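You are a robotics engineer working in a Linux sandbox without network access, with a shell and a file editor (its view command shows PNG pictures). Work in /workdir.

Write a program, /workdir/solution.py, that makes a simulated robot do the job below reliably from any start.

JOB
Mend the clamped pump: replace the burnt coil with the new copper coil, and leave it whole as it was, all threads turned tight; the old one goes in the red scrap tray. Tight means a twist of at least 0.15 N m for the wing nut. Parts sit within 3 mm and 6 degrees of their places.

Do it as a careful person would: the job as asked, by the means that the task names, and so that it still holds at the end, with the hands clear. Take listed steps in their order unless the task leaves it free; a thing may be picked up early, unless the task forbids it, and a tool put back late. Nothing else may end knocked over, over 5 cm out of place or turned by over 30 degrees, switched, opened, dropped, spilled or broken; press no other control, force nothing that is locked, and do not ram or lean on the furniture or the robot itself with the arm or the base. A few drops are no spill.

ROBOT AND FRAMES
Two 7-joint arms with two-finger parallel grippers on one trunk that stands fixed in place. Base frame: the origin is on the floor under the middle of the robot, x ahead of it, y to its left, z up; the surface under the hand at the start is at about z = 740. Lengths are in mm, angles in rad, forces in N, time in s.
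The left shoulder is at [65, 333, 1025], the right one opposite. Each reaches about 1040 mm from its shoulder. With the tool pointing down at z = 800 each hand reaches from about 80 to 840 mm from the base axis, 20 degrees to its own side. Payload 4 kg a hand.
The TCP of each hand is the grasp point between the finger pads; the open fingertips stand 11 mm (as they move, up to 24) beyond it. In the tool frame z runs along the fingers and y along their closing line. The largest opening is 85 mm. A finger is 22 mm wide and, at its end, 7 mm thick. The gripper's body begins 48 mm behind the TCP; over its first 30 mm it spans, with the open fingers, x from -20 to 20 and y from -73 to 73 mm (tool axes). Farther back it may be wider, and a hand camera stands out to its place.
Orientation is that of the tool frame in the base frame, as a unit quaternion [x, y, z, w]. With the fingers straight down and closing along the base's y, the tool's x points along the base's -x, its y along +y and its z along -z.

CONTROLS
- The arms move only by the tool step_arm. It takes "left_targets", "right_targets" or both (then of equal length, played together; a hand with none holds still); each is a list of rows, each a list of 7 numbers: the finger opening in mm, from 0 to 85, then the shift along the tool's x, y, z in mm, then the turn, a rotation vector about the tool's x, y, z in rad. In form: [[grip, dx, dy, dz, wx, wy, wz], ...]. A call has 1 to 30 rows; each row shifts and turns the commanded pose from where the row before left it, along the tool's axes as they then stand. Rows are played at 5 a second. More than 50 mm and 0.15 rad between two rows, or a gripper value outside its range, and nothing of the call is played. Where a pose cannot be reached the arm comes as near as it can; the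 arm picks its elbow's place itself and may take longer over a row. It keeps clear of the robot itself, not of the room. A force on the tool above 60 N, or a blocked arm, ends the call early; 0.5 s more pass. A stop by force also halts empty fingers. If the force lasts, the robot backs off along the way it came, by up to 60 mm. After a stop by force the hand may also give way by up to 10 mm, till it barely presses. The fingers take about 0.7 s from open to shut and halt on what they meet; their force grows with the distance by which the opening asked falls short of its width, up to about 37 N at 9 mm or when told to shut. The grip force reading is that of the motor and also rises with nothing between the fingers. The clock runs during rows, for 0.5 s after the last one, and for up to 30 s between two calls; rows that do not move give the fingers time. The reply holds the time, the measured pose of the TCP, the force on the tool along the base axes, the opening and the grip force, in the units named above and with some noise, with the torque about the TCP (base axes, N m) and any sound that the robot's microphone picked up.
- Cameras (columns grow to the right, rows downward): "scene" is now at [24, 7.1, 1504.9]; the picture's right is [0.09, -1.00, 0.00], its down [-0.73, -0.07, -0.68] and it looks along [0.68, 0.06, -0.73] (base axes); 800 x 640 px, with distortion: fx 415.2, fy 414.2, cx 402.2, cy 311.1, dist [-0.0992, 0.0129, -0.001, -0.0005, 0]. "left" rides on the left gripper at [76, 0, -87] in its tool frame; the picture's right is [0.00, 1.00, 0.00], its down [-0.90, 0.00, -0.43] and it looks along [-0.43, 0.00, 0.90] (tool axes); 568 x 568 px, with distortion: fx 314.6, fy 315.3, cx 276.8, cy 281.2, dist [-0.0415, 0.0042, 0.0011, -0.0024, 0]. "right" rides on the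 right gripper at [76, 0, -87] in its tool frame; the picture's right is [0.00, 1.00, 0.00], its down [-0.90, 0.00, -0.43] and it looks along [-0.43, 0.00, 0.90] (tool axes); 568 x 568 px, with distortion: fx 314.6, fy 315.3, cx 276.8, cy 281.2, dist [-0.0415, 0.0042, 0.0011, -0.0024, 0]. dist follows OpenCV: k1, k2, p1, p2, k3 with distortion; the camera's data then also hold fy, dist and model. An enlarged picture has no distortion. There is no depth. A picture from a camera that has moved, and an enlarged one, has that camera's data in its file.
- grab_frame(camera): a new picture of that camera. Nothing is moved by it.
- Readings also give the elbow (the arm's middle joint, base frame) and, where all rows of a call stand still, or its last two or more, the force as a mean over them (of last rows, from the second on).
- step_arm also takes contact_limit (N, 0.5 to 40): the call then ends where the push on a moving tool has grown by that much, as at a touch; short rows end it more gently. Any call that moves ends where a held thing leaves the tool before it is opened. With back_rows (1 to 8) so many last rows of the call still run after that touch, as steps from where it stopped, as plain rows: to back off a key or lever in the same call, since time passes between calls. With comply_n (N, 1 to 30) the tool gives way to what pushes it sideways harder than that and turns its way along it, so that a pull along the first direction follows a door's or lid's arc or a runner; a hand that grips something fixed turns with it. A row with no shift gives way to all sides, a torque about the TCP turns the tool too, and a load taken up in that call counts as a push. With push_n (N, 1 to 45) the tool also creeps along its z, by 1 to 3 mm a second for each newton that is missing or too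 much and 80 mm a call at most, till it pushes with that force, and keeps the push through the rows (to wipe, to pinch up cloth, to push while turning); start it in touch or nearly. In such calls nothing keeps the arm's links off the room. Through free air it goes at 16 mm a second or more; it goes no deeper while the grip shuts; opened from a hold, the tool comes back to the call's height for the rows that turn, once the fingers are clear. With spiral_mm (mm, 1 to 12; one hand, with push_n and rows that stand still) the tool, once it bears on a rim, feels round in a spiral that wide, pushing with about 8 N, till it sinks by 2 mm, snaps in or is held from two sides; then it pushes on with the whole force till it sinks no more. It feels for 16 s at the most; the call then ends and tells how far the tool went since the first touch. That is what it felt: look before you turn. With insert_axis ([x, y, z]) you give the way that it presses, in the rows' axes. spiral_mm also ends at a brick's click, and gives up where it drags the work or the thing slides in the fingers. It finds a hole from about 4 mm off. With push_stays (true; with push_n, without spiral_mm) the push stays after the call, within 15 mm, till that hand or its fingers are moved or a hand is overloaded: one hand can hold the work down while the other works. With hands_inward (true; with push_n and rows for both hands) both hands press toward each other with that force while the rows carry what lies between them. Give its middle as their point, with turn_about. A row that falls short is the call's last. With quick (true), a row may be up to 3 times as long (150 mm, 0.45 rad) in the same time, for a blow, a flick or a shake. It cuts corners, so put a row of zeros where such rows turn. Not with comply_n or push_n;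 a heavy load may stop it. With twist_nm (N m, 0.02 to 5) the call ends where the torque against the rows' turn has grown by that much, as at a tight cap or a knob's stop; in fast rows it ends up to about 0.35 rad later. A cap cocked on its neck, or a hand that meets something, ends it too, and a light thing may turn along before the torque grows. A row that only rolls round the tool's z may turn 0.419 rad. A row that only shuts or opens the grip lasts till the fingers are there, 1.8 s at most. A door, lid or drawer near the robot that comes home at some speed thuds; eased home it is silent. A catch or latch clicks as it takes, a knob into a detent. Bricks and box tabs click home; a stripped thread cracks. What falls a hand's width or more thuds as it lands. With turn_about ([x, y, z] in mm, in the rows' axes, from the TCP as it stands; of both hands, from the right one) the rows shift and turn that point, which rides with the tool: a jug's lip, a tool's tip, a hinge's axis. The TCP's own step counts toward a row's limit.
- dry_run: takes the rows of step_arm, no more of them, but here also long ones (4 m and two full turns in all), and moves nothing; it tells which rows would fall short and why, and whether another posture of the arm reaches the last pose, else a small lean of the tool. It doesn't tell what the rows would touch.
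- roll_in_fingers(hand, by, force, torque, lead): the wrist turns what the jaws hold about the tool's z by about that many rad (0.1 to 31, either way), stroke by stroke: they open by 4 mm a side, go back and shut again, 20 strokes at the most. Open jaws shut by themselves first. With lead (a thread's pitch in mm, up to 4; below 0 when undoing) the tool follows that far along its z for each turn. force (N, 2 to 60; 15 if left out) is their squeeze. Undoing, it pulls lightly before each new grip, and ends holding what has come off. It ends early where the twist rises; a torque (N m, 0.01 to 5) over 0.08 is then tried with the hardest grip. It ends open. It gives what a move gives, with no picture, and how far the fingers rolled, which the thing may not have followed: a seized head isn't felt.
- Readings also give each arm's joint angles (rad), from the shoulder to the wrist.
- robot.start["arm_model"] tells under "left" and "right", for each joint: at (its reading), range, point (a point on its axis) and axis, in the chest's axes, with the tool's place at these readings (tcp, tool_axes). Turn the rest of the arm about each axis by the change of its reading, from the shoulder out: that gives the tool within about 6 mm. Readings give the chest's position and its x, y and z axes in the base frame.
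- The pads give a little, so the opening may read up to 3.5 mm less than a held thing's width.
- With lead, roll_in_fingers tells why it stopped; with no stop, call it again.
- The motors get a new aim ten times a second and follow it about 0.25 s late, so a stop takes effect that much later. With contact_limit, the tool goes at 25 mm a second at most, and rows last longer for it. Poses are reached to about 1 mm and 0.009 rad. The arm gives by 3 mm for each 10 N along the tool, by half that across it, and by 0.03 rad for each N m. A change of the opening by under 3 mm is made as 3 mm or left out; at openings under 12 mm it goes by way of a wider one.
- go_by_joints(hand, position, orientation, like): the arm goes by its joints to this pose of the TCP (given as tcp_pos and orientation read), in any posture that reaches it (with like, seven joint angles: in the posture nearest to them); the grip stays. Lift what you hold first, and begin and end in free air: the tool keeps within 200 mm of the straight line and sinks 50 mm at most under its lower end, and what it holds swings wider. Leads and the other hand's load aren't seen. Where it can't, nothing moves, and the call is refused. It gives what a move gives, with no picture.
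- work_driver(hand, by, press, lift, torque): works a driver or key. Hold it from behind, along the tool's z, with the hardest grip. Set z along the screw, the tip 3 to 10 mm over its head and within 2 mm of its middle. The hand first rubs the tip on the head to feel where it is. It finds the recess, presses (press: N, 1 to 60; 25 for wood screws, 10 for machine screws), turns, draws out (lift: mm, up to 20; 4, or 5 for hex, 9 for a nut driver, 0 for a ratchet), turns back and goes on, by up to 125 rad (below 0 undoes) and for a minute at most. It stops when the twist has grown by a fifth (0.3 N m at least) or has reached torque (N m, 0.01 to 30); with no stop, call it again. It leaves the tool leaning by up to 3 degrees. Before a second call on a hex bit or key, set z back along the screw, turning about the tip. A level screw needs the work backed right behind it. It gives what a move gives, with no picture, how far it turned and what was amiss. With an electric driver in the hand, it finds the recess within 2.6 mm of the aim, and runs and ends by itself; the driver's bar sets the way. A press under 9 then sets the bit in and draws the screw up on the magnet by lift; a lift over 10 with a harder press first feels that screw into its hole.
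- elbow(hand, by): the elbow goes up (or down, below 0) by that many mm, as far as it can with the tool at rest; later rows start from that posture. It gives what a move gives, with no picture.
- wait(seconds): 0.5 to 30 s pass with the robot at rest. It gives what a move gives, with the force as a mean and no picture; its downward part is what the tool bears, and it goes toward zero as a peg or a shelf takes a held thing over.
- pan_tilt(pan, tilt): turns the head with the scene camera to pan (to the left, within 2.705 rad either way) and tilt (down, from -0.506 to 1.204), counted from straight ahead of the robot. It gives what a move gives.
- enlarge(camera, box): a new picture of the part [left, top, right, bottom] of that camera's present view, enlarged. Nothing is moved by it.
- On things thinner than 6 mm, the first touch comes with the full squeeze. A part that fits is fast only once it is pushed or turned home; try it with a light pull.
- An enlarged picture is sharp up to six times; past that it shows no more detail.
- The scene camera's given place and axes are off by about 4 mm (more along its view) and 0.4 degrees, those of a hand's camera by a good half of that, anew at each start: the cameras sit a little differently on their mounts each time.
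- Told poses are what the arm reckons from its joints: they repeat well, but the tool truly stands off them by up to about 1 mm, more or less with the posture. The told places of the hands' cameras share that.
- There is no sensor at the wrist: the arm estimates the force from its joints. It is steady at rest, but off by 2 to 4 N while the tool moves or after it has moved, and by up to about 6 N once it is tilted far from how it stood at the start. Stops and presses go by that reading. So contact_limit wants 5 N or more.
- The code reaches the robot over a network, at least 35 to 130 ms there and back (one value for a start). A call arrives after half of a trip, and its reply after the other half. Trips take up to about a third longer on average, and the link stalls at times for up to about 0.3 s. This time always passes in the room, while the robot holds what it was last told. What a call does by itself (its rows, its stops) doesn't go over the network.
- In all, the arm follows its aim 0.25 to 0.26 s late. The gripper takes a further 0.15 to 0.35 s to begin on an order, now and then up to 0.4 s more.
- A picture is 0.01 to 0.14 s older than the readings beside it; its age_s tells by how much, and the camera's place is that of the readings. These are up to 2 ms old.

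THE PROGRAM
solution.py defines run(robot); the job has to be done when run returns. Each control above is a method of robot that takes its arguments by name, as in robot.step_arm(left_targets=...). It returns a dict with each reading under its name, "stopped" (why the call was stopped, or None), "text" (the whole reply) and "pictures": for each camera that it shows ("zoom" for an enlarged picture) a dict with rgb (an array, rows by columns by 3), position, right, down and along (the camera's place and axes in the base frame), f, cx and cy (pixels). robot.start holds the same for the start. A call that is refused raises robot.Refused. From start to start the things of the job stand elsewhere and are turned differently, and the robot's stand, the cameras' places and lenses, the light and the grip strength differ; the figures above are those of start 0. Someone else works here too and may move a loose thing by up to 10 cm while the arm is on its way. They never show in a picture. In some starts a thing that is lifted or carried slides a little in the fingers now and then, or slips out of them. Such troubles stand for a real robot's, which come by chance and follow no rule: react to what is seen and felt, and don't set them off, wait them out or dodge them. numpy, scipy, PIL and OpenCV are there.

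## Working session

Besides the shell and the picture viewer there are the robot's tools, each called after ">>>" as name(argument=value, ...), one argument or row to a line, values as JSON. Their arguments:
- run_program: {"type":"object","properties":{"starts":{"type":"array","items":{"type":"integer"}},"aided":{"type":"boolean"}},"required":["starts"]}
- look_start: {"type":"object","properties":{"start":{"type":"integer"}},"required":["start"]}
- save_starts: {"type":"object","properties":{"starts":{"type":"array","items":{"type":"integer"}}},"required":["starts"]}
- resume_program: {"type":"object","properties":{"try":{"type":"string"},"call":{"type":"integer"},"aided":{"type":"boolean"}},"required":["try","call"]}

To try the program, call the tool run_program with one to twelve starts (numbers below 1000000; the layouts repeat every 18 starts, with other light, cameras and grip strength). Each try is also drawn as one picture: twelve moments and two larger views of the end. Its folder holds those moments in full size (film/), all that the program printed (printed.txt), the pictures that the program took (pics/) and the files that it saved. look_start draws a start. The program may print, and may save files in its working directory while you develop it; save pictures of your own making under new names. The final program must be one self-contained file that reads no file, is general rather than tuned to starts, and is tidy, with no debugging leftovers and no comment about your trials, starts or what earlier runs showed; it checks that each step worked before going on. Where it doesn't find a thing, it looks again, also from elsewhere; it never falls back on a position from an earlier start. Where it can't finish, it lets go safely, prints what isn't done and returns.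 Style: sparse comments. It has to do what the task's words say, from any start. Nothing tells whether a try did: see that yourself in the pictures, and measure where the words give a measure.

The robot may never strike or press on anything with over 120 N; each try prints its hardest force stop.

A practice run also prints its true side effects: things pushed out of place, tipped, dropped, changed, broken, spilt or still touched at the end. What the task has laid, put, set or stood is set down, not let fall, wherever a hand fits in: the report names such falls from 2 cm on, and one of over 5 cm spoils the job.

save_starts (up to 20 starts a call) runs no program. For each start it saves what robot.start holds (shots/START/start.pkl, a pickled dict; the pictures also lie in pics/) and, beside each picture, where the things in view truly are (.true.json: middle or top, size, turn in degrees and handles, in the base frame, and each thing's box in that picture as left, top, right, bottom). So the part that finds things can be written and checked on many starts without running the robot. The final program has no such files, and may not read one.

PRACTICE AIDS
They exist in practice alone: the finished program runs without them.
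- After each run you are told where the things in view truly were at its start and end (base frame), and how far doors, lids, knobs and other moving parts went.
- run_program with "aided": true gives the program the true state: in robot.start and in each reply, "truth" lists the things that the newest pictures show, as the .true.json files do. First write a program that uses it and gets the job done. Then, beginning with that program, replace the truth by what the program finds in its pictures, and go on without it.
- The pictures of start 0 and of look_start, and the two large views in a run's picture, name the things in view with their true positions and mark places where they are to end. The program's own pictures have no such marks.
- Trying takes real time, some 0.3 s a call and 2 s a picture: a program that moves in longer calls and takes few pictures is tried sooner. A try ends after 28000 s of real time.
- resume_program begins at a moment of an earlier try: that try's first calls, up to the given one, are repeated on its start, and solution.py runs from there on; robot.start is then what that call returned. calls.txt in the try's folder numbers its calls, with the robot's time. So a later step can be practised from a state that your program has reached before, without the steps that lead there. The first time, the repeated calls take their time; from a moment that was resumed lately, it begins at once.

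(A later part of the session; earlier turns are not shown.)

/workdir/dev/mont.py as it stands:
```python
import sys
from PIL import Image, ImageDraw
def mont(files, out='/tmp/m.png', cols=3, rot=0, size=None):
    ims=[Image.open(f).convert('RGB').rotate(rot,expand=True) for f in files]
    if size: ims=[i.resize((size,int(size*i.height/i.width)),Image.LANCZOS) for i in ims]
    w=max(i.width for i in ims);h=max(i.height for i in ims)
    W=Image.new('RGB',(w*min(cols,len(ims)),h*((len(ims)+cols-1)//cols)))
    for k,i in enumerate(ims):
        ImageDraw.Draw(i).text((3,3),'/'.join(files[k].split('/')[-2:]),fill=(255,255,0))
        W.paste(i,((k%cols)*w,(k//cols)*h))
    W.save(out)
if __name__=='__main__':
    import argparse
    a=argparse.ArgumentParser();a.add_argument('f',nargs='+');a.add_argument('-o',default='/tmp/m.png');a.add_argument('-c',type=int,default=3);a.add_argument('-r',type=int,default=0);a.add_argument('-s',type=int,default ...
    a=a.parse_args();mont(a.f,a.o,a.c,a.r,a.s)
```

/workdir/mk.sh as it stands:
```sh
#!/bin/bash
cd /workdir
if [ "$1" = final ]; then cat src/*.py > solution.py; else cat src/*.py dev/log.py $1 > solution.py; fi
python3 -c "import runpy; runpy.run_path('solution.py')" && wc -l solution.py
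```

```bash
cd /workdir && cat dev/log.py dev/drop.py dev/res.sh dev/f.sh dev/lg.sh dev/sum.sh dev/lib.py
```

```text
# ==== dev logging
import traceback, time as _time
np.set_printoptions(precision=1, suppress=True, linewidth=220)
_S = dict(t=0, n=0, truth=[], calls=0, depth=0)
def _ps(p): return 'None' if p is None else '%s y%.1f l%.1f' % (p[:3, 3], np.degrees(heading(p)), np.degrees(lean(p)))
def _log(*a): print('%4d %6.1f' % (_S['calls'], _S['t']), ' ' * _S['depth'], *a, flush=True)
_NAMES = {'left wing nut': 'wing nut', 'right wing nut': 'wing nut', 'cover': 'volute cover', 'new coil': 'new copper coil', 'scrap tray': 'red scrap tray'}
def _tr(part):
    out = [t for t in _S['truth'] if t['name'] == _NAMES.get(part.name, part.name) and 'centre' in t]
    if not out or part.pose is None: return ''
    t = min(out, key=lambda t: norm(np.array(t['centre']) - part.middle))
    return 'TRUE %s foot %s y%s t%s' % (t['centre'][:2], t['foot_top_z'][0], t['yaw'] + 90, t['tilt'])
class _Robot:
    def __init__(s, r): s._r = r; s.start = r.start; s.Refused = r.Refused
    def __getattr__(s, n):
        f = getattr(s._r, n)
        def g(**k):
            rep = f(**k); _S['calls'] += 1
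            _S['t'] = rep.get('time_s', _S['t']); _S['truth'] = rep.get('truth', _S['truth'])
            extra = [l for l in rep['text'].split('\n') if l.startswith(('sound', 'heard', 'micro')) or 'thud' in l or 'crack' in l or 'click' in l]
            if rep.get('stopped') or extra: _log('  stop:', (rep.get('stopped') or '')[:90], extra or '', [l for l in rep['text'].split('\n') if 'first touch' in l] or '')
            job = _S.get('job')
            for arm in job.arms if job and _S['truth'] else []:
                if arm.load and arm.load.place == 'hand' and arm.side + '_tcp_pos' in rep:
                    tool = frame(rep[arm.side + '_tcp_pos'], Rotation.from_quat(rep[arm.side + '_orientation']).as_matrix())
                    out = [t for t in _S['truth'] if t['name'] == _NAMES.get(arm.load.name, arm.load.name) and 'centre' in t]
                    if not out: continue
                    t = min(out, key=lambda t: norm(np.array(t['centre']) - tool[:3, 3]))
                    rel = apply(inv(tool), t['centre']); old = _S.get('rel')
                    if old is None or old[0] is not arm.load.grip or old[2] is not arm.load: _S['rel'] = (arm.load.grip, rel, arm.load)
                    elif norm(rel - old[1]) > 3:
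                        _log('  TRUE SLIDE', arm.load.name, rel - old[1], 'tilt', t['tilt'], 'foot', t['foot_top_z'][0]); _S['rel'] = (arm.load.grip, rel, arm.load)
                if not arm.load: _S['rel'] = None if not any(a.load for a in job.arms) else _S.get('rel')
            return rep
        return g
def _draw(shot, shape, pose, others, text):
    im = shot.rgb.copy()
    for u, v in shot.outline(shape, pose, others)[1]: cv2.circle(im, (int(round(u)), int(round(v))), 1, (0, 255, 0), -1)
    cv2.putText(im, text, (4, 34), 0, 0.7, (255, 255, 0), 2)
    cv2.imwrite('v%04d.jpg' % _S['calls'], im[..., ::-1], [1, 80])
_match = match
def match(shot, shape, poses, shifts, step, play, others=(), axes=np.eye(3), keep=4):
    t = _time.process_time()
    m, p = _match(shot, shape, poses, shifts, step, play, others, axes, keep)
    name = next((k for k, v in globals().items() if v is shape), 'PUMP')
    _log('  match %s %.2f (tint %.2f)' % (name, m, shot.tint_share(shape, p, others)), _ps(p), 'cpu %.1f' % (_time.process_time() - t))
    _draw(shot, shape, p, others, '%s %.2f' % (name, m))
    return m, p
def _wrap(name, after=None):
    f = getattr(Job, name)
    def g(self, *a, **k):
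        words = [x.name if isinstance(x, Part) else x.side if isinstance(x, Arm) else x for x in a if isinstance(x, (Part, Arm, str, int, float))]
        if after is None: _log(name, *words)
        _S['depth'] += 1
        try: r = f(self, *a, **k)
        finally: _S['depth'] -= 1
        if after: _log(name, *words, '->', *after(self, r, *a))
        return r
    setattr(Job, name, g)
for _n in ('deliver', 'search', 'take', 'set_down', 'insert', 'unscrew', 'start_thread', 'tighten', 'tell_coils', 'hunt_on_pump'): _wrap(_n)
_wrap('calibrate', lambda s, r, arm: (_ps(s.pump), arm.camera.mount[:3, 3], rotvec(arm.camera.mount) * 1000))
_wrap('search', lambda s, r, part: (part.place, _ps(part.pose), _tr(part)))
_wrap('refit_pump', lambda s, r, *a: (_ps(s.pump),))
_wrap('look', lambda s, r, arm, part: (r, _ps(part.pose), _tr(part)))
_wrap('look_at_load', lambda s, r, arm: (r, 'slid', (arm.load.in_hand @ arm.load.grip.pose)[:3, 3], np.degrees(rotvec(arm.load.in_hand @ arm.load.grip.pose)), _ps(arm.load.pose), _tr(arm.load)))
_wrap('lower', lambda s, r, arm, goal, lim: ('gap %.1f' % r, 'off', (arm.load.pose - goal)[:2, 3], _tr(arm.load)))
_wrap('feel_in', lambda s, r, arm, goal: ('gap %.1f' % r, 'off', (arm.load.pose - goal)[:2, 3], _tr(arm.load)))
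_wrap('shut_on', lambda s, r, arm, part, grip: (arm.width, arm.pose[:3, 3], 'j', arm.joints, _tr(part)))
_wrap("turn_nut", lambda s, r, arm, *a: ("%.2f" % arm.load.unscrewed, "w", arm.width, "Mz %.2f" % arm.moment[2]) + ((arm.pose[:3, 3], _tr(arm.load)) if abs(a[0]) > 2 else ()))
_wrap('comes_off', lambda s, r, arm: (r, arm.pose[:3, 3]))
_wrap('let_go', lambda s, r, arm, place: ('Mz %.2f' % arm.moment[2],))
_wrap('plan', lambda s, r, part, grips, goals: (len(grips), len(goals), r and '%s w%.1f flaw %.1f low %d slant %.0f roll %.0f -> lean %.0f' % (r[0].side, r[1].width, r[1].flaw, r[1].low, np.degrees(slant(part.pose @ r[1].pose)), np.degrees(np.arcsin((part.pose @ r[1].pose)[2, 1])), np.degrees(lean(part.stance(inv(r[1].pose)))))))
_wrap('make_room'); _wrap('check_ring')
import pickle as _pk
def _dump(job):
    if any(a.load for a in job.arms) or job.clutter is None: return
    st = dict(pump=job.pump, level=job.level, bare=np.packbits(job.bare), clutter=np.packbits(job.clutter), step=_S.get('step'), ring=job.ring in job.parts, calls=_S['calls'],
              parts={p.name: {k: getattr(p, k) for k in ('pose', 'place', 'unscrewed', 'slack', 'seat')} for p in job.parts},
              arms=[(a.camera.mount, a.calibrated, a.opening, a.resting) for a in job.arms], D=_S.get('D'))
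    _pk.dump(st, open('state%04d.pkl' % _S['calls'], 'wb'))
_free = Job.free_hands
def _fh(self): _free(self); _dump(self)
Job.free_hands = _fh
_steps = Job.steps
def _st(self):
    def mark(i, f):
        def g(): _S['step'] = i; f()
        return g
    return [(n, mark(i, f)) for i, (n, f) in enumerate(_steps(self))][_S.get('from', 0):]
Job.steps = _st
_init = Job.__init__
def _i(self, r):
    if 'RESUME' not in globals():
        _init(self, r); _S['job'] = self
        return _pk.dump({k: v for k, v in r.start.items() if k != 'truth'}, open('start.pkl', 'wb'))
    now, r.start = r.start, _pk.loads(RESUME[0]); st = _pk.loads(RESUME[1])
    _pk.dump(r.start, open('start.pkl', 'wb'))
    _init(self, r); _S['job'] = self
    shape = Plan.POINTS.shape[:2]; un = lambda a: np.unpackbits(a)[:shape[0] * shape[1]].reshape(shape)
    self.pump, self.level, self.bare, self.clutter = st['pump'], st['level'], un(st['bare']), un(st['clutter']) > 0
    if st['ring']: self.parts.append(self.ring)
    for p in self.parts: p.__dict__.update(st['parts'][p.name])
    if 'left_tcp_pos' not in now: now = r.wait(seconds=0.5); _S['calls'] = 1
    for a, s in zip(self.arms, st['arms']): a.camera.mount, a.calibrated, a.opening, a.resting = s; a.read(now)
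    _S['from'], _S['D'] = st['step'], st['D']; _S['calls'] += st['calls']
    if st['ring'] and st['step'] == 11: self.parts.remove(self.ring)
Job.__init__ = _i
_run = run
def run(robot):
    try: _run(_Robot(robot))
    except Exception: traceback.print_exc(); print(traceback.format_exc())
    _log('END'); print('.' * 3000)

# ==== dev: practice drops near the pump
_D = dict(rng=None, key=None, near=None)
_S.setdefault('D', None)
_play = Arm.play
def _dplay(self, rows, **o):
    part = self.load
    if not part or part.place != 'hand' or 'push_n' in o or 'twist_nm' in o or o.get('contact_limit', 20) < 20: return _play(self, rows, **o)
    job = _S['job']
    if _S['D'] is None: _S['D'] = {}
    if _D['rng'] is None: _D['rng'] = np.random.default_rng(int(abs(job.robot.start['left_tcp_pos'][0]) * 10) + SEED)
    rng = _D['rng']
    if _D['key'] is not _D.get('new'):
        _D['key'] = _D.get('new'); _D['way'] = 0
        out = apart(part.pose, job.pump @ part.seat) < 10
        n = _S['D'].get(part.name, 0)
        _D['near'], _D['at'] = (rng.uniform(0, 70), rng.uniform(0, 30)) if not out else (200, rng.uniform(20, 140))
        if n >= COUNT.get(part.name.split()[-1], 0) or (out and rng.random() > OUT) or _D['flaw']: _D['at'] = 1e9
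    pose = self.pose.copy()
    for k, row in enumerate(rows):
        pose = pose @ frame(row[:3], turn(row[3:]))
        if apart(pose @ part.in_hand, job.pump @ part.seat) < _D['near'] + 3: _D['way'] += norm(row[:3])
        if _D['way'] > _D['at']:
            _D['at'] = 1e9; _S['D'][part.name] = _S['D'].get(part.name, 0) + 1
            stop = _play(self, rows[:k + 1], **o)
            rel = apply(inv(job.pump), part.pose[:3, 3])
            self.robot.step_arm(**{self.side + '_targets': [[min(85, self.width + 10.), 0, 0, 0, 0, 0, 0]] * 6})
            seen = ''
            for cam in (self.side, 'scene'):
                if not seen: self.robot.grab_frame(camera=cam)
                for t in _S['truth']:
                    if t['name'] == _NAMES.get(part.name, part.name) and 'centre' in t and not seen and not any(p is not part and p.shape is part.shape and norm(p.middle - t['centre']) < 8 for p in job.nuts):
                        seen = 'rest %s foot %.0f tilt %s went %.0f' % (apply(inv(job.pump), t['centre']), t['foot_top_z'][0] - 740, t['tilt'], norm(np.array(t['centre'][:2]) - part.middle[:2]))
            _log('DROP', part.name, 'from', rel, seen)
            return _play(self, STILL * 3)
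    return _play(self, rows, **o)
Arm.play = _dplay
_shut = Job.shut_on
def _dshut(self, arm, part, grip): _D['new'] = object(); _D['flaw'] = grip.flaw; return _shut(self, arm, part, grip)
Job.shut_on = _dshut
def _skip(self, nut): nut.slack = False; return True
Job.tighten = _skip
SEED, OUT = 0, 0.3
COUNT = dict(nut=2, cover=1, housing=1, bridge=1, coil=1)
#!/bin/bash
# res.sh TRYDIR CALL [extra]: build a solution that resumes from that state
cd /workdir
python3 - "$1" "$2" <<'P'
import sys, base64, zlib, pickle, numpy as np
d, n = 'runs/' + sys.argv[1], int(sys.argv[2])
s = pickle.load(open(d + '/start.pkl', 'rb'))
for p in s['pictures'].values(): p['rgb'] = np.asarray(p['rgb'])
b = [base64.b64encode(zlib.compress(x)).decode() for x in (pickle.dumps(s), open(d + '/state%04d.pkl' % n, 'rb').read())]
open('/tmp/resume.py', 'w').write('import base64, zlib\nRESUME = [zlib.decompress(base64.b64decode(x)) for x in %r]\n' % b)
P
./mk.sh "$3 /tmp/resume.py"
f () 
{ 
    dev/lg.sh $R start$1 | grep -v 'turn_nut\|comes_off\|refit_pump\|^\.\.\.\|stop: contact' | grep -v 'match .* 0\.[0-3][0-9] ' | awk -v a=$2 -v b=$3 '($1>=a && $1<=b && $1+0>0) {p=1} ($1+0>b) {p=0} p' | sed -e 's/np.float64//' -e 's/^ *\([0-9]*\) [0-9.]* /\1 /' | cut -c1-150
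}
#!/bin/bash
sed -e 's/stop: stopped in row [0-9]* (\(left\|right\) hand): /stop: /' -e 's/the force on the tool changed by as much as was asked.*/contact/' -e 's/it sank and bears again, or is held from two sides; the comm[a-z]*/sank/' -e 's/the \(left\|right\) tool went since the first touch//' -e 's/ cpu [0-9.]*//' -e 's/array//g' -e 's/  */ /g' /workdir/runs/$1*$2/printed.txt | cut -c1-190
#!/bin/bash
for d in /workdir/runs/$1_*; do s=${d##*_}; echo "== $s $(grep END $d/printed.txt)"; /workdir/dev/lg.sh $1 $s | grep 'SLIDE\|Trying\|Stopped\|search\|feel_in\|look .* False\|load.*False\|thud\|crack\|tight at\|Error\|Traceback' | cut -c1-150 | head -${2:-14}; done
import glob, json, time, pickle, sys
for _f in sorted(glob.glob('/workdir/src/*.py')): exec(compile(open(_f).read(), _f, 'exec'))
np.set_printoptions(precision=2, suppress=True, linewidth=200)
def load(n):
    n = n[:-4] if n.endswith('.png') else n
    d = json.load(open(n + '.json'))
    d = {k: (np.array(v) if isinstance(v, list) else v) for k, v in d.items()}
    d['rgb'] = cv2.imread(n + '.png')[..., ::-1].copy()
    return d
def und(c):
    if 'dist' not in c: return c
    K=np.array([[c['f'],0,c['cx']],[0,c['fy'],c['cy']],[0,0,1]]);K2=K.copy();K2[1,1]=c['f']
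    return dict(c,rgb=cv2.undistort(c['rgb'],K,np.array(c['dist']),None,K2))
def draw(shot, things, text=''):
    im = shot.rgb.copy()
    for k, (shape, pose) in enumerate(things):
        _, uv, _ = shot.outline(shape, pose, things[:k] + things[k+1:], 4000)
        for u, v in uv: cv2.circle(im, (int(round(u)), int(round(v))), 0 if shot.scale(pose[:3,3]) < 3 else 1, [(0,255,0),(255,0,255),(0,255,255),(255,255,0)][k % 4], -1)
    cv2.putText(im, text, (4, 16), 0, 0.5, (255, 255, 0), 1)
    return im
def sheet(ims, cols=3, out='/tmp/m.png', size=None):
    if size: ims = [cv2.resize(i, (size, size * i.shape[0] // i.shape[1]), interpolation=cv2.INTER_AREA) for i in ims]
    h = max(i.shape[0] for i in ims); w = max(i.shape[1] for i in ims)
    ims = [np.pad(i, ((0, h - i.shape[0]), (0, w - i.shape[1]), (0, 0))) for i in ims]
    ims += [np.zeros_like(ims[0])] * (-len(ims) % cols)
    cv2.imwrite(out, np.vstack([np.hstack(ims[i:i + cols]) for i in range(0, len(ims), cols)])[..., ::-1])
def ps(p): return '%s yaw %.1f lean %.1f' % (p[:3, 3], np.degrees(heading(p)), np.degrees(lean(p)))
```

```bash
cd /workdir && cp -r src /tmp/src_021 && ./mk.sh
```

```text
1714 solution.py
```

>>> run_program(
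  starts=[1,4,8,16],
  aided=true,
)

```text
start 1: the program ran to its end; ended at 930 s after 539 calls; force stops 0; side effects: none; picture: runs/021_start1/film.png
truly, at the start (base frame, mm): copper coil middle [668.0, 221.0, 783.0], turned -90.0 degrees; new copper coil middle [742.0, 215.0, 759.0], turned -90.0 degrees; terminal bridge middle [668.0, 200.0, 807.0], turned -90.0 degrees; rotor housing middle [668.0, 200.0, 833.0], turned -90.0 degrees; seal ring middle [668.0, 200.0, 848.0], turned -90.0 degrees; volute cover middle [654.0, 200.0, 875.0], turned -90.0 degrees; wing nut middle [668.0, 253.0, 867.0], turned -90.0 degrees; wing nut middle [668.0, 147.0, 867.0], turned -90.0 degrees; burnt coil middle [668.0, 179.0, 783.0], turned -90.0 degrees; red scrap tray top [621.0, -23.0, 744.0], turned 93.0 degrees; red scrap tray middle [621.0, -23.0, 757.0], turned 93.0 degrees; shop towel middle [668.0, -227.0, 759.0], its own corners [[641.0, -194.0, 741.0], [611.0, -323.0, 743.0], [745.0, -273.0, 741.0], [655.0, -124.0, 741.0]], 18% lying open
truly, at the end (base frame, mm): copper coil middle [668.0, 221.0, 783.0], turned -90.0 degrees; new copper coil middle [668.0, 179.0, 783.0], turned 90.0 degrees; terminal bridge middle [668.0, 200.0, 807.0], turned -90.0 degrees; rotor housing middle [669.0, 200.0, 833.0], turned -90.0 degrees; pump impeller middle [669.0, 200.0, 840.0], turned -90.0 degrees; seal ring middle [669.0, 200.0, 848.0], turned -90.0 degrees; volute cover middle [446.0, 265.0, 763.0], turned -90.0 degrees; wing nut middle [563.0, 395.0, 746.0], turned 42.0 degrees; wing nut middle [507.0, 151.0, 749.0], turned 135.0 degrees; burnt coil middle [622.0, -23.0, 763.0], turned 3.0 degrees; red scrap tray top [621.0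, -23.0, 744.0], turned 93.0 degrees; thumb nut middle [576.0, 573.0, 759.0], turned -90.0 degrees
.............................................................................................................................................................................................................................................................................................................................................................................................................................................................................................................................................................................................................................................................................................................................................................................................................................................................................................................................................................................................................................................................................................................................................................................................................................................................................................................................................................................................................................................................................................................................................................................................................................................................................................................................................................................................................................................................................................................................................................................................................................................................................................................................................................................................................................................................................................................................................................................................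......................................................................................................................................................................................................

start 4: the program ran to its end; ended at 786 s after 450 calls; force stops 0; side effects: none; picture: runs/021_start4/film.png
truly, at the start (base frame, mm): copper coil middle [668.0, 121.0, 783.0], turned -90.0 degrees; new copper coil middle [571.0, 229.0, 759.0], turned 112.0 degrees; terminal bridge middle [668.0, 100.0, 807.0], turned -90.0 degrees; rotor housing middle [668.0, 100.0, 833.0], turned -90.0 degrees; seal ring middle [668.0, 100.0, 848.0], turned -90.0 degrees; volute cover middle [654.0, 100.0, 875.0], turned -90.0 degrees; wing nut middle [668.0, 153.0, 867.0], turned -90.0 degrees; wing nut middle [668.0, 47.0, 867.0], turned -90.0 degrees; burnt coil middle [668.0, 79.0, 783.0], turned -90.0 degrees; red scrap tray top [531.0, -41.0, 744.0], turned 48.0 degrees; red scrap tray middle [531.0, -41.0, 757.0], turned 48.0 degrees; thumb nut middle [576.0, 473.0, 759.0], turned -90.0 degrees; rotor middle [688.0, 410.0, 824.0], turned -90.0 degrees
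truly, at the end (base frame, mm): copper coil middle [668.0, 121.0, 783.0], turned -90.0 degrees; new copper coil middle [668.0, 79.0, 783.0], turned 90.0 degrees; terminal bridge middle [668.0, 99.0, 807.0], turned -90.0 degrees; rotor housing middle [668.0, 100.0, 833.0], turned -90.0 degrees; pump impeller middle [668.0, 100.0, 840.0], turned -91.0 degrees; seal ring middle [668.0, 100.0, 848.0], turned -91.0 degrees; volute cover middle [347.0, 52.0, 763.0], turned -90.0 degrees; wing nut middle [423.0, 202.0, 749.0], turned 135.0 degrees; wing nut middle [448.0, 137.0, 749.0], turned -90.0 degrees; burnt coil middle [531.0, -42.0, 763.0], turned 108.0 degrees; red scrap tray top [531.0, -41.0, 744.0], turned 48.0 degrees; thumb nut middle [576.0, 523.0, 759.0], turned -90.0 degrees; thumb nut middle [576.0, 473.0, 759.0], turned -90.0 degrees; thumb nut middle [576.0, 573.0, 759.0], turned -90.0 degrees
....................................................................................................................................................................................................................................................................................................................................................................................................................................................................................................................................................................................................................................................................................................................................................................................................................................................................................................................................................................................................................................................................................................................................................................................................................................................................................................................................................................................................................................................................................................................................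...............................................................................................................................................................................................................................................................................................................................................................................................................................................................................................................................................................................................................................................................................................................................................................................................................................................................................................................................................................................................................................................................

start 8: the program ran to its end; ended at 1110 s after 661 calls; force stops 0; side effects: none; picture: runs/021_start8/film.png
truly, at the start (base frame, mm): copper coil middle [618.0, 171.0, 783.0], turned -90.0 degrees; new copper coil middle [479.0, 5.0, 759.0], turned -59.0 degrees; terminal bridge middle [618.0, 150.0, 807.0], turned -90.0 degrees; rotor housing middle [618.0, 150.0, 833.0], turned -90.0 degrees; seal ring middle [618.0, 150.0, 848.0], turned -90.0 degrees; volute cover middle [604.0, 150.0, 875.0], turned -90.0 degrees; wing nut middle [618.0, 203.0, 867.0], turned -90.0 degrees; wing nut middle [618.0, 97.0, 867.0], turned -90.0 degrees; burnt coil middle [618.0, 129.0, 783.0], turned -90.0 degrees; red scrap tray top [678.0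, -70.0, 744.0], turned -90.0 degrees; shop towel middle [618.0, -277.0, 759.0], its own corners [[591.0, -244.0, 741.0], [561.0, -373.0, 743.0], [695.0, -323.0, 741.0], [605.0, -174.0, 741.0]], 18% lying open; red scrap tray middle [678.0, -70.0, 757.0], turned -90.0 degrees
truly, at the end (base frame, mm): copper coil middle [618.0, 171.0, 783.0], turned -90.0 degrees; new copper coil middle [618.0, 129.0, 783.0], turned 90.0 degrees; terminal bridge middle [618.0, 150.0, 807.0], turned -90.0 degrees; rotor housing middle [619.0, 150.0, 833.0], turned -90.0 degrees; seal ring middle [619.0, 150.0, 848.0], turned -90.0 degrees; volute cover middle [605.0, 150.0, 875.0], turned -90.0 degrees; wing nut middle [618.0, 203.0, 867.0], turned -47.0 degrees; wing nut middle [618.0, 97.0, 867.0], turned -57.0 degrees; burnt coil middle [678.0, -71.0, 763.0], turned 0.0 degrees; red scrap tray top [678.0, -70.0, 744.0], turned -90.0 degrees; thumb nut middle [526.0, 523.0, 759.0], turned -90.0 degrees; thumb nut middle [526.0, 573.0, 759.0], turned -90.0 degrees; thumb nut middle [526.0, 623.0, 759.0], turned -90.0 degrees; thumb nut middle [526.0, 673.0, 759.0], turned -90.0 degrees; spinner cap middle [581.0, 565.0, 763.0], turned -90.0 degrees
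................................................................................................................................................................................................................................................................................................................................................................................................................................................................................................................................................................................................................................................................................................................................................................................................................................................................................................................................................................................................................................................................................................................................................................................................................................................................................................................................................................................................................................................................................................................................................................................................................................................................................................................................................................................................................................................................................................................................................................................................................................................................................................................................................................................................................................................................................................................................................................................................................................................................................................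...................................................................................................

start 16: the program ran to its end; ended at 771 s after 451 calls; force stops 0; side effects: none; picture: runs/021_start16/film.png
truly, at the start (base frame, mm): copper coil middle [718.0, 271.0, 783.0], turned -90.0 degrees; new copper coil middle [755.0, 398.0, 759.0], turned -29.0 degrees; terminal bridge middle [718.0, 250.0, 807.0], turned -90.0 degrees; rotor housing middle [718.0, 250.0, 833.0], turned -90.0 degrees; seal ring middle [718.0, 250.0, 848.0], turned -90.0 degrees; volute cover middle [704.0, 250.0, 875.0], turned -90.0 degrees; wing nut middle [718.0, 303.0, 867.0], turned -90.0 degrees; wing nut middle [718.0, 197.0, 867.0], turned -90.0 degrees; burnt coil middle [718.0, 229.0, 783.0], turned -90.0 degrees; red scrap tray top [726.0, 51.0, 744.0], turned -19.0 degrees
truly, at the end (base frame, mm): copper coil middle [718.0, 271.0, 783.0], turned -90.0 degrees; new copper coil middle [718.0, 229.0, 783.0], turned 90.0 degrees; terminal bridge middle [718.0, 251.0, 807.0], turned -90.0 degrees; rotor housing middle [718.0, 250.0, 833.0], turned -90.0 degrees; pump impeller middle [718.0, 250.0, 840.0], turned -90.0 degrees; seal ring middle [718.0, 250.0, 848.0], turned -90.0 degrees; volute cover middle [567.0, 421.0, 763.0], turned -90.0 degrees; wing nut middle [548.0, 303.0, 749.0], turned -90.0 degrees; wing nut middle [548.0, 203.0, 749.0], turned -90.0 degrees; burnt coil middle [726.0, 51.0, 763.0], turned -79.0 degrees; red scrap tray top [726.0, 51.0, 744.0], turned -19.0 degrees
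................................................................................................................................................................................................................................................................................................................................................................................................................................................................................................................................................................................................................................................................................................................................................................................................................................................................................................................................................................................................................................................................................................................................................................................................................................................................................................................................................................................................................................................................................................................................................................................................................................................................................................................................................................................................................................................................................................................................................................................................................................................................................................................................................................................................................................................................................................................................................................................................................................................................................................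...................................................................................................
```

```bash
cd /workdir && dev/sum.sh 021 20; for s in 1 4 16; do dev/lg.sh 021 start$s | grep -A22 '^ *[0-9]* [0-9.]* check_ring$' | cut -c1-170| head -24; done
```

```text
== start1  539  930.3  END
 14 16.8 search new coil
 49 75.6 search new coil -> bench [742. 215.7 741. ] y-179.4 l0.0 TRUE [742.0, 215.0] foot 740.0 y0.0 t0
 241 419.0 stop: the held thing left the tool; the commanded pose is now the ['heard: thud'] 
 241 419.0 TRUE SLIDE left wing nut [145.6 -82.9 182.8] tilt 81 foot 737.0
Trying again: the left wing nut slipped out of the fingers.
 241 419.0 search left wing nut
 253 437.7 search left wing nut -> bench [568.2 387.8 747.2] y59.5 l92.4 TRUE [563.0, 395.0] foot 735.0 y132.0 t90
Trying again: the new coil has shifted in the fingers.
Trying again: the new coil has shifted in the fingers.
 374 633.1 TRUE SLIDE new coil [ -1. 0.5 116.4] tilt 0 foot 740.0
Trying again: the new coil slipped out of the fingers.
 374 633.1 search new coil
 378 638.6 search new coil -> bench [383.4 152.1 741. ] y0.3 l0.0 TRUE [383.0, 152.0] foot 740.0 y180.0 t0
 414 696.3 stop: the held thing left the tool; the commanded pose is now the ['heard: thud'] 
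 414 696.3 TRUE SLIDE terminal bridge [ 22.9 -24.5 155.9] tilt 0 foot 740.0
Trying again: the terminal bridge slipped out of the fingers.
 414 696.3 search terminal bridge
 418 701.1 search terminal bridge -> bench [542.2 299.9 740.9] y1.1 l0.0 TRUE [542.0, 300.0] foot 740.0 y1.0 t0
 468 775.7 look left seal ring -> False [668. 199.3 845.3] y0.1 l0.0 TRUE [669.0, 200.0] foot 844.0 y0.0 t0
 468 775.7 search seal ring
== start16  451  771.0  END
 389 637.0 look left seal ring -> False [717.5 250.4 845.6] y0.0 l0.0 TRUE [718.0, 250.0] foot 844.0 y0.0 t0
 389 637.0 search seal ring
Stopped: the seal ring is nowhere to be seen. Not done: check the seal ring; fit the cover; fit the right wing nut; fit the left wing nut.
== start4  450  786.1  END
 277 477.8 TRUE SLIDE terminal bridge [-0.2 0.5 3.3] tilt 0 foot 751.0
 324 561.8 feel_in left -> gap 0.2 off [-0.8 -0.8] TRUE [668.0, 79.0] foot 764.0 y180.0 t0
 381 640.4 look left seal ring -> False [666.9 99.6 844.7] y0.1 l0.0 TRUE [668.0, 100.0] foot 844.0 y-1.0 t0
 381 640.4 search seal ring
Stopped: the seal ring is nowhere to be seen. Not done: check the seal ring; fit the cover; fit the right wing nut; fit the left wing nut.
== start8  661 1110.0  END
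 268 473.8 stop: the held thing left the tool; the commanded pose is now the ['heard: thud'] 
 268 473.8 TRUE SLIDE terminal bridge [ 9.2 2.3 148.7] tilt 0 foot 748.0
Trying again: the terminal bridge slipped out of the fingers.
 268 473.8 search terminal bridge
 272 477.2 search terminal bridge -> bench [ 469.2 -145.2 739.9] y0.2 l0.0 TRUE [468.0, -145.0] foot 740.0 y0.0 t0
 339 584.6 TRUE SLIDE terminal bridge [-0.2 -0. 4.8] tilt 1 foot 874.0
 408 675.9 stop: the held thing left the tool; the commanded pose is now the ['heard: thud'] 
 408 675.9 TRUE SLIDE right wing nut [ 1.6 2.1 177. ] tilt 0 foot 740.0
Trying again: the right wing nut slipped out of the fingers.
 408 675.9 search right wing nut
 412 680.9 search right wing nut -> bench [450.1 148.4 740. ] y44.8 l0.0 TRUE [449.0, 148.0] foot 740.0 y225.0 t0
 423 704.9 TRUE SLIDE right wing nut [-0.8 0.2 2.9] tilt 0 foot 894.0
 431 718.9 feel_in left -> gap 3.5 off [-1.2 -0.7] TRUE [618.0, 97.0] foot 864.0 y75.0 t0
The right wing nut is tight at 0.52 N m.
 557 935.1 feel_in left -> gap -0.7 off [-1. -0.4] TRUE [618.0, 203.0] foot 864.0 y85.0 t0
The left wing nut is tight at 0.57 N m.
 465 770.0 check_ring
 467 775.7 refit_pump left seal ring -> [668.5 199.1 741. ] y0.1 l0.0
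 468 775.7 match RING 0.28 (tint 0.00) [668.4 199.3 845.1] y0.1 l0.1
 468 775.7 look left seal ring -> False [668. 199.3 845.3] y0.1 l0.0 TRUE [669.0, 200.0] foot 844.0 y0.0 t0
 468 775.7 deliver seal ring seat
 468 775.7 search seal ring
 469 777.3 hunt_on_pump left seal ring
 470 777.3 refit_pump left -> [668.3 199.1 741. ] y0.1 l0.0
 471 777.3 match RING 0.27 (tint 0.00) [668.6 199.1 845.3] y-98.0 l0.3
 474 785.1 match RING 0.09 (tint 0.19) [580.2 597.4 740.9] y134.8 l0.0
 474 785.1 match RING 0.11 (tint 0.22) [579.9 599. 741. ] y114.4 l4.6
 474 785.1 match RING 0.34 (tint 0.48) [582.4 593.3 747.1] y-143.0 l15.7
 475 785.1 match RING 0.00 (tint 0.91) [635. 10. 745.] y0.0 l0.0
 475 785.1 match RING 0.00 (tint 0.91) [635. 10. 745.] y0.0 l0.0
 475 785.1 match RING 0.00 (tint 0.90) [635. 11. 751.8] y0.0 l15.0
 476 785.1 match RING 0.00 (tint 0.98) [582.1 5.6 745. ] y64.0 l0.0
 476 785.1 match RING 0.00 (tint 0.98) [581.9 5.8 744.7] y153.8 l0.5
 476 785.1 match RING 0.02 (tint 0.98) [585.7 14.7 751.2] y-7.1 l14.3
 477 785.1 match RING 0.05 (tint 0.54) [654.5 -47. 745. ] y83.7 l0.0
 477 785.1 match RING 0.09 (tint 0.54) [654.8 -48. 746. ] y128.4 l4.2
 477 785.1 match RING 0.19 (tint 0.60) [653.6 -51.5 751.8] y-97.0 l12.5
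 480 796.0 match RING 0.10 (tint 0.20) [779.1 587.9 741. ] y122.0 l0.0
 480 796.0 match RING 0.11 (tint 0.21) [779.1 587.5 741.4] y76.8 l1.6
 378 638.8 check_ring
 380 640.4 refit_pump left seal ring -> [667. 99.3 740.4] y0.0 l0.0
 381 640.4 match RING 0.28 (tint 0.00) [667.1 99.3 844.7] y-0.1 l0.0
 381 640.4 look left seal ring -> False [666.9 99.6 844.7] y0.1 l0.0 TRUE [668.0, 100.0] foot 844.0 y-1.0 t0
 381 640.4 deliver seal ring seat
 381 640.4 search seal ring
 382 642.0 hunt_on_pump left seal ring
 383 642.0 refit_pump left -> [666.9 99.1 740.4] y-0.0 l0.0
 384 642.0 match RING 0.28 (tint 0.00) [667. 99.2 844.8] y72.6 l0.2
 387 650.3 match RING 0.00 (tint 0.80) [567.5 -32.5 744.4] y0.0 l0.0
 387 650.3 match RING 0.00 (tint 0.80) [567.5 -32.5 744.4] y0.0 l0.0
 387 650.3 match RING 0.00 (tint 0.85) [567.5 -31.5 751.3] y0.0 l15.0
 388 650.3 match RING 0.02 (tint 0.92) [524.8 6.6 744.4] y147.6 l0.0
 388 650.3 match RING 0.02 (tint 0.96) [525.8 6.5 743.8] y96.3 l0.6
 388 650.3 match RING 0.05 (tint 0.98) [528.8 6.2 750.2] y-110.1 l17.2
 389 650.3 match RING 0.14 (tint 0.91) [522.5 -87.1 744.4] y1.0 l0.0
 389 650.3 match RING 0.19 (tint 0.92) [522.2 -87. 744.3] y0.3 l2.0
 389 650.3 match RING 0.18 (tint 0.93) [ 503.9 -105.7 746.9] y-45.6 l17.3
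 390 650.3 match RING 0.00 (tint 0.92) [475. -55. 744.4] y0.0 l0.0
 390 650.3 match RING 0.00 (tint 0.92) [475. -55. 744.4] y0.0 l0.0
 390 650.3 match RING 0.14 (tint 0.86) [463. -71.5 747. ] y-1.0 l17.3
 391 650.3 match RING 0.06 (tint 0.00) [559.2 535.9 740.4] y5.9 l0.0
 391 650.3 match RING 0.06 (tint 0.01) [559.9 535.5 740.2] y89.7 l2.6
 386 635.5 check_ring
 388 637.0 refit_pump left seal ring -> [717.4 250.1 741.3] y-0.0 l0.0
 389 637.0 match RING 0.28 (tint 0.00) [717.4 250.3 845.5] y-0.1 l0.2
 389 637.0 look left seal ring -> False [717.5 250.4 845.6] y0.0 l0.0 TRUE [718.0, 250.0] foot 844.0 y0.0 t0
 389 637.0 deliver seal ring seat
 389 637.0 search seal ring
 390 638.7 hunt_on_pump left seal ring
 391 638.7 refit_pump left -> [717.3 250.1 741.3] y-0.1 l0.0
 392 638.7 match RING 0.28 (tint 0.00) [717.4 250.3 845.6] y-8.8 l0.1
 395 646.7 match RING 0.04 (tint 0.48) [693.5 97.3 745.3] y140.8 l0.0
 395 646.7 match RING 0.04 (tint 0.49) [693.3 97.5 745.3] y140.8 l1.0
 395 646.7 match RING 0.11 (tint 0.69) [695.1 94.7 752.2] y128.4 l15.7
 396 646.7 match RING 0.17 (tint 0.97) [761.6 21. 745.3] y127.6 l0.0
 396 646.7 match RING 0.17 (tint 0.55) [780.8 65.6 744.5] y70.4 l1.2
 396 646.7 match RING 0.18 (tint 0.71) [778.7 66.3 752.1] y-148.2 l15.4
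 399 654.4 match RING 0.13 (tint 0.45) [691. 92.8 745.3] y109.4 l0.0
 399 654.4 match RING 0.14 (tint 0.51) [700.5 91.1 744.8] y-0.1 l1.2
 399 654.4 match RING 0.18 (tint 0.53) [691.5 91.9 752.2] y-128.9 l15.1
 402 661.0 match RING 0.02 (tint 0.96) [680.5 47.2 745.3] y0.1 l0.0
 402 661.0 match RING 0.08 (tint 0.99) [682.7 47.5 745.5] y51.2 l1.7
 402 661.0 match RING 0.08 (tint 0.99) [678.7 26.9 751.9] y135.1 l15.1
 403 661.0 match RING 0.18 (tint 0.65) [ 762.1 -101.7 741.3] y102.0 l0.0
 403 661.0 match RING 0.19 (tint 0.64) [ 762.1 -102.4 740.8] y102.4 l0.9
```

```bash
cd /workdir && ls runs/021_start16/ | grep v03 | tr '\n' ' '; python3 dev/mont.py runs/021_start16/v0389.jpg runs/021_start4/v0381.jpg runs/021_start1/v0468.jpg $(ls runs/021_start8/v03[7-9]*.jpg | head -3) -c 3 -s 500 -o /tmp/m.png; dev/lg.sh 021 start8 | grep -A8 'check_ring$'
```

```text
v0300.jpg v0301.jpg v0307.jpg v0311.jpg v0315.jpg v0325.jpg v0335.jpg v0339.jpg v0349.jpg v0357.jpg v0361.jpg v0375.jpg v0386.jpg v0389.jpg v0392.jpg v0395.jpg v0396.jpg v0399.jpg  368 626.1 check_ring
 370 627.7 refit_pump left seal ring -> [618.9 149. 740. ] y0.0 l0.0
 371 627.7 match RING 0.85 (tint 0.70) [619.1 150.2 844. ] y0.1 l0.2
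 371 627.7 look left seal ring -> True [619.1 150.2 844. ] y0.1 l0.2 TRUE [619.0, 150.0] foot 844.0 y0.0 t0
 371 627.7 deliver cover seat
 371 627.7 plan cover -> 4 1 left w28.0 flaw 0.0 low 0 slant 0 roll -0 -> lean 0
 371 627.7 take left cover
 375 632.5 match COVER 0.81 (tint 0.92) [497.5 332.6 739.9] y0.1 l0.0
 375 632.5 match COVER 0.74 (tint 0.84) [497.5 332.6 739.9] y-179.9 l0.1
```

View /tmp/m.png

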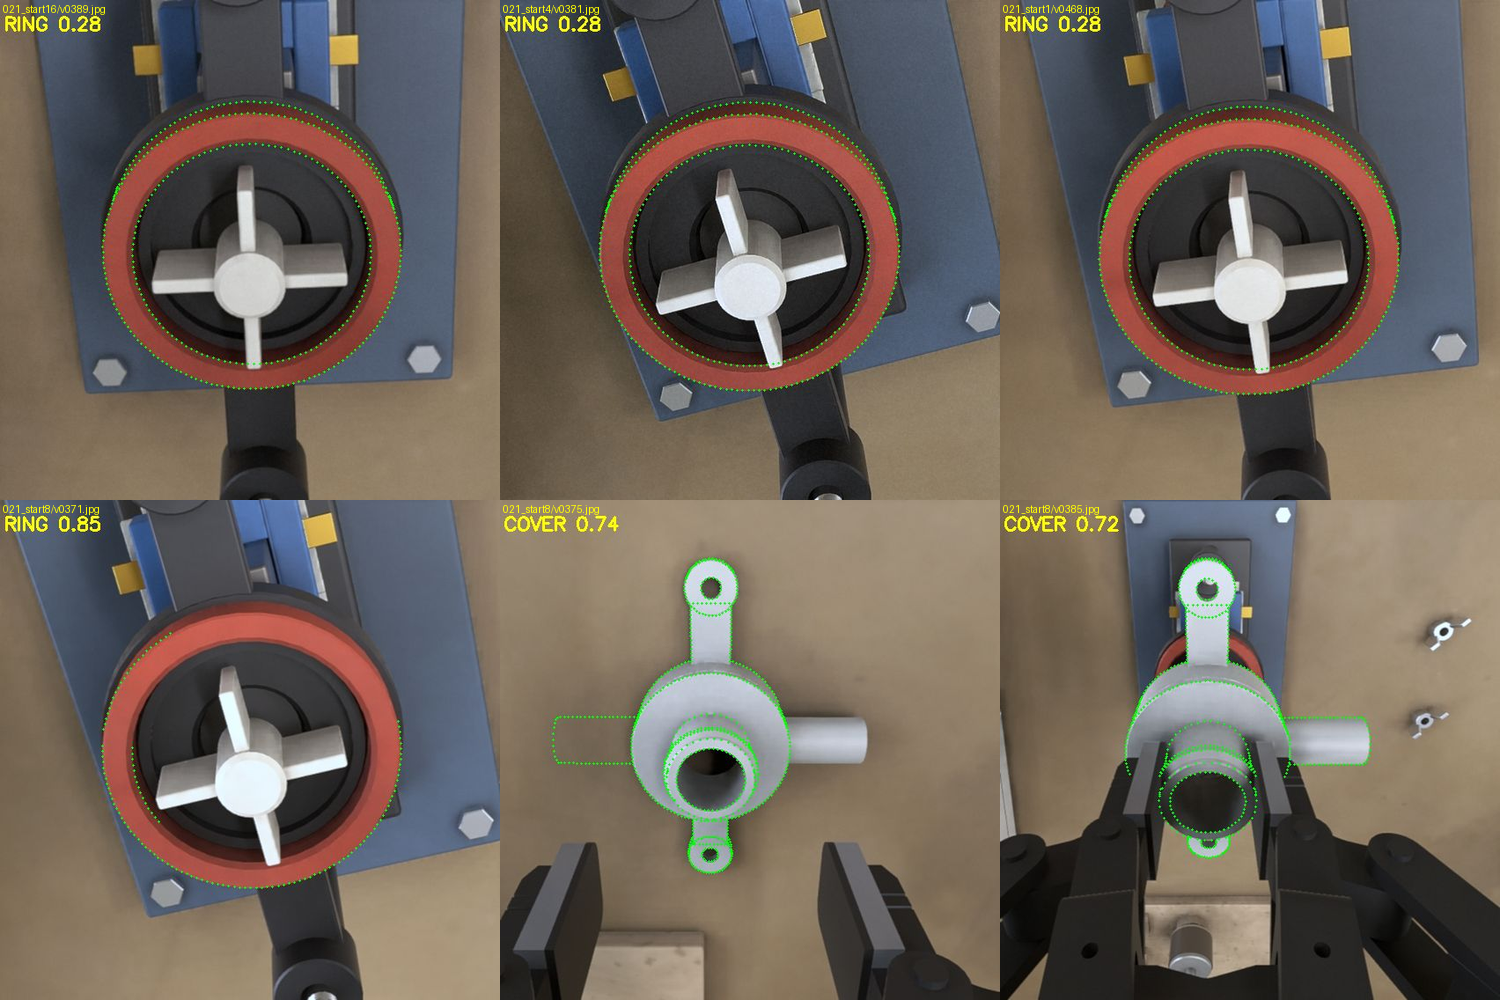

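```bash
cd /workdir && R=021; source dev/f.sh; f 1 235 400
```

```text
237 shut_on left left wing nut -> 3.2 [668.1 253.5 900.2] j [-0.3 1.1 -1.1 1. 0.9 1.5 1. ] TRUE [668.0, 253.0] foot 864.0 y270.0 t0
240 set_down left bench
241 stop: the held thing left the tool; the commanded pose is now the ['heard: thud'] 
241 TRUE SLIDE left wing nut [145.6 -82.9 182.8] tilt 81 foot 737.0
Trying again: the left wing nut slipped out of the fingers.
241 search left wing nut
244 hunt_on_pump left left wing nut
253 match NUT 0.72 (tint 0.81) [568.2 387.8 747.2] y-120.5 l92.4
253 search left wing nut -> bench [568.2 387.8 747.2] y59.5 l92.4 TRUE [563.0, 395.0] foot 735.0 y132.0 t90
253 deliver cover bench
253 plan cover -> 4 128 left w28.0 flaw 0.0 low 0 slant 0 roll 0 -> lean 0
253 take left cover
257 match COVER 0.79 (tint 0.91) [668. 199.3 853. ] y0.1 l0.1
257 match COVER 0.72 (tint 0.87) [667.9 199.3 853.1] y-179.9 l0.1
257 look left cover -> True [668. 199.3 853. ] y0.1 l0.1 TRUE [654.0, 200.0] foot 852.0 y0.0 t0
261 shut_on left cover -> 28.0 [667.3 198.8 902.9] j [ 0.1 0.9 -0.3 1. 0.2 1.3 1.2] TRUE [653.0, 200.0] foot 852.0 y0.0 t0
262 set_down left bench
266 match COVER 0.73 (tint 0.77) [460.3 265.7 781.4] y0.1 l0.3
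266 look_at_load left -> True slid [-0.8 -0.1 -0.5] [ 0.2 -0. -0. ] [460.3 265.7 781.4] y0.1 l0.3 TRUE [446.0, 266.0] foot 780.0 y0.0 t0
268 lower left 5 -> gap 0.6 off [-0.2 0.1] TRUE [446.0, 265.0] foot 740.0 y0.0 t0
270 let_go left bench -> Mz -0.04
271 match COVER 0.80 (tint 0.90) [459.8 264.8 740.9] y0.2 l0.0
271 match COVER 0.73 (tint 0.82) [459.8 264.8 740.9] y-179.8 l0.0
271 look left cover -> True [459.8 264.8 740.9] y0.2 l0.0 TRUE [446.0, 265.0] foot 740.0 y0.0 t0
271 deliver rotor housing bench
271 plan rotor housing -> 2 128 left w56.0 flaw 0.0 low 0 slant 0 roll 0 -> lean 0
271 take left rotor housing
276 match HOUSING 0.83 (tint 0.93) [668. 199.3 813.7] y0.2 l0.1
276 look left rotor housing -> True [668. 199.3 813.7] y0.2 l0.1 TRUE [668.0, 200.0] foot 813.0 y0.0 t0
284 shut_on left rotor housing -> 56.0 [667.7 198.8 850.5] j [ 0.1 0.9 -0.3 1.1 0.2 1.2 1.2] TRUE [668.0, 200.0] foot 813.0 y0.0 t0
285 set_down left bench
289 match HOUSING 0.72 (tint 0.89) [455.1 46.1 782.3] y0.0 l0.4
289 look_at_load left -> True slid [-1.1 0. -0.9] [-0.1 -0.5 -0. ] [455.1 46.1 782.3] y0.0 l0.4 TRUE [455.0, 46.0] foot 782.0 y0.0 t0
291 lower left 5 -> gap -0.6 off [0.5 0.7] TRUE [456.0, 45.0] foot 740.0 y0.0 t0
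293 let_go left bench -> Mz -0.06
294 match HOUSING 0.83 (tint 0.92) [455.3 44.5 740.9] y0.1 l0.0
294 look left rotor housing -> True [455.3 44.5 740.9] y0.1 l0.0 TRUE [456.0, 45.0] foot 740.0 y0.0 t0
294 deliver terminal bridge bench
294 plan terminal bridge -> 2 128 left w34.0 flaw 0.0 low 0 slant 0 roll 0 -> lean 0
294 take left terminal bridge
299 match BRIDGE 0.85 (tint 0.99) [667.9 199.4 803.3] y0.1 l0.1
299 look left terminal bridge -> True [667.9 199.4 803.3] y0.1 l0.1 TRUE [668.0, 200.0] foot 802.0 y0.0 t0
306 shut_on left terminal bridge -> 34.0 [667.9 199.6 828.9] j [ 0.1 1. -0.3 1.1 0.3 1.1 1.2] TRUE [668.0, 200.0] foot 802.0 y0.0 t0
307 set_down left bench
311 match BRIDGE 0.85 (tint 0.86) [408.1 399.6 778.9] y-0.4 l0.4
311 look_at_load left -> True slid [0.4 0.5 1.1] [ 0.1 -0.3 0.3] [408.1 399.6 778.9] y-0.4 l0.4 TRUE [408.0, 400.0] foot 778.0 y0.0 t0
313 lower left 5 -> gap 0.4 off [-0.1 -0. ] TRUE [408.0, 400.0] foot 740.0 y0.0 t0
315 let_go left bench -> Mz -0.09
316 match BRIDGE 0.86 (tint 0.83) [407.8 399.8 740.9] y0.3 l0.0
316 look left terminal bridge -> True [407.8 399.8 740.9] y0.3 l0.0 TRUE [408.0, 400.0] foot 740.0 y0.0 t0
316 tell_coils
319 deliver burnt coil tray
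319 plan burnt coil -> 20 108 left w38.0 flaw 0.0 low 0 slant 0 roll 0 -> lean 0
319 take left burnt coil
323 match BURNT_COIL 0.77 (tint 0.99) [667.9 178.7 764.9] y0.1 l0.1
323 look left burnt coil -> True [667.9 178.7 764.9] y0.1 l0.1 TRUE [668.0, 179.0] foot 764.0 y0.0 t0
326 shut_on left burnt coil -> 38.0 [668.1 178.3 802.4] j [ 0.1 1. -0.3 1.1 0.3 1.1 1.2] TRUE [668.0, 179.0] foot 764.0 y0.0 t0
327 set_down left tray
331 match BURNT_COIL 0.84 (tint 0.99) [628.2 -14.7 813. ] y93.5 l0.5
331 look_at_load left -> True slid [-0.8 0.3 0.6] [-0. 0.2 -0. ] [628.2 -14.7 813. ] y93.5 l0.5 TRUE [629.0, -14.0] foot 812.0 y93.0 t0
332 match TRAY 0.90 (tint 0.93) [620.7 -23.4 741. ] y92.8 l0.0
332 look left scrap tray -> True [620.7 -23.4 741. ] y92.8 l0.0 TRUE [621.0, -23.0] foot 740.0 y183.0 t0
335 lower left 5 -> gap -0.3 off [0.5 0.3] TRUE [622.0, -23.0] foot 744.0 y93.0 t0
337 let_go left tray -> Mz 0.17
338 match BURNT_COIL 0.84 (tint 0.99) [621.5 -22.9 744.9] y93.1 l0.0
338 look left burnt coil -> True [621.5 -22.9 744.9] y93.1 l0.0 TRUE [622.0, -23.0] foot 744.0 y93.0 t0
338 deliver new coil seat
338 plan new coil -> 20 2 left w38.0 flaw 0.0 low 0 slant -0 roll -0 -> lean 0
338 take left new coil
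342 match COIL 0.85 (tint 0.78) [742.2 214.9 740.9] y-179.6 l0.1
342 look left new coil -> True [742.2 214.9 740.9] y-179.6 l0.1 TRUE [742.0, 215.0] foot 740.0 y0.0 t0
348 shut_on left new coil -> 38.0 [741.8 214. 777.6] j [ 0.1 1.2 -0.2 0.7 0.2 1.3 1.3] TRUE [742.0, 215.0] foot 740.0 y0.0 t0
349 insert left
352 match COIL 0.88 (tint 0.78) [668.2 177.2 883.3] y0.4 l0.1
352 look_at_load left -> True slid [-1.4 -0.1 13.8] [-0. 0.1 -0.1] [668.2 177.2 883.3] y0.4 l0.1 TRUE [668.0, 178.0] foot 883.0 y180.0 t0
Trying again: the new coil has shifted in the fingers.
352 set_down left bench
356 match COIL 0.84 (tint 0.76) [382.8 153. 780.3] y0.4 l0.1
356 look_at_load left -> True slid [-0.7 0. 14.5] [-0.1 0.1 -0.2] [382.8 153. 780.3] y0.4 l0.1 TRUE [383.0, 154.0] foot 780.0 y180.0 t0
359 lower left 5 -> gap -0.3 off [ 0.9 -0.5] TRUE [383.0, 153.0] foot 740.0 y180.0 t0
361 let_go left bench -> Mz -0.07
362 match COIL 0.84 (tint 0.82) [383.2 152.5 740.8] y0.4 l0.0
362 look left new coil -> True [383.2 152.5 740.8] y0.4 l0.0 TRUE [383.0, 153.0] foot 740.0 y180.0 t0
362 plan new coil -> 20 2 left w38.0 flaw 0.0 low 0 slant -0 roll -0 -> lean 0
362 take left new coil
364 match COIL 0.85 (tint 0.79) [383.6 152.4 740.9] y0.4 l0.1
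364 look left new coil -> True [383.6 152.4 740.9] y0.4 l0.1 TRUE [383.0, 153.0] foot 740.0 y180.0 t0
367 shut_on left new coil -> 38.0 [383.9 152.4 777.7] j [ 0.6 0.6 0.2 2.1 -0.2 0.4 -1.9] TRUE [384.0, 153.0] foot 740.0 y180.0 t0
368 insert left
371 match COIL 0.86 (tint 0.78) [668.2 178. 880.8] y0.3 l0.2
371 look_at_load left -> True slid [-0.3 -0. 15.9] [ 0. -0.1 -0.2] [668.2 178. 880.8] y0.3 l0.2 TRUE [668.0, 179.0] foot 880.0 y180.0 t0
Trying again: the new coil has shifted in the fingers.
371 set_down left bench
374 stop: the held thing left the tool; the commanded pose is now the 
374 TRUE SLIDE new coil [ -1. 0.5 116.4] tilt 0 foot 740.0
Trying again: the new coil slipped out of the fingers.
374 search new coil
378 match COIL 0.92 (tint 0.76) [383.4 152.1 741. ] y-179.7 l0.0
378 search new coil -> bench [383.4 152.1 741. ] y0.3 l0.0 TRUE [383.0, 152.0] foot 740.0 y180.0 t0
378 plan new coil -> 20 2 left w38.0 flaw 0.0 low 0 slant 0 roll 0 -> lean 0
378 take left new coil
382 match COIL 0.90 (tint 0.79) [383.6 152. 741. ] y0.4 l0.0
382 look left new coil -> True [383.6 152. 741. ] y0.4 l0.0 TRUE [383.0, 152.0] foot 740.0 y180.0 t0
388 shut_on left new coil -> 38.0 [384.1 152.1 778.2] j [ 0.6 0.6 0.2 2.1 -0.2 0.5 -1.8] TRUE [384.0, 152.0] foot 740.0 y180.0 t0
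389 insert left
392 match COIL 0.85 (tint 0.78) [666.9 178.4 897.2] y0.5 l0.4
392 look_at_load left -> True slid [-0.4 -0. 0.7] [-0.1 -0.5 -0. ] [666.9 178.4 897.2] y0.5 l0.4 TRUE [667.0, 179.0] foot 897.0 y180.0 t0
400 lower left 6 -> gap -0.3 off [ 0.4 -0.3] TRUE [668.0, 179.0] foot 764.0 y180.0 t0
```

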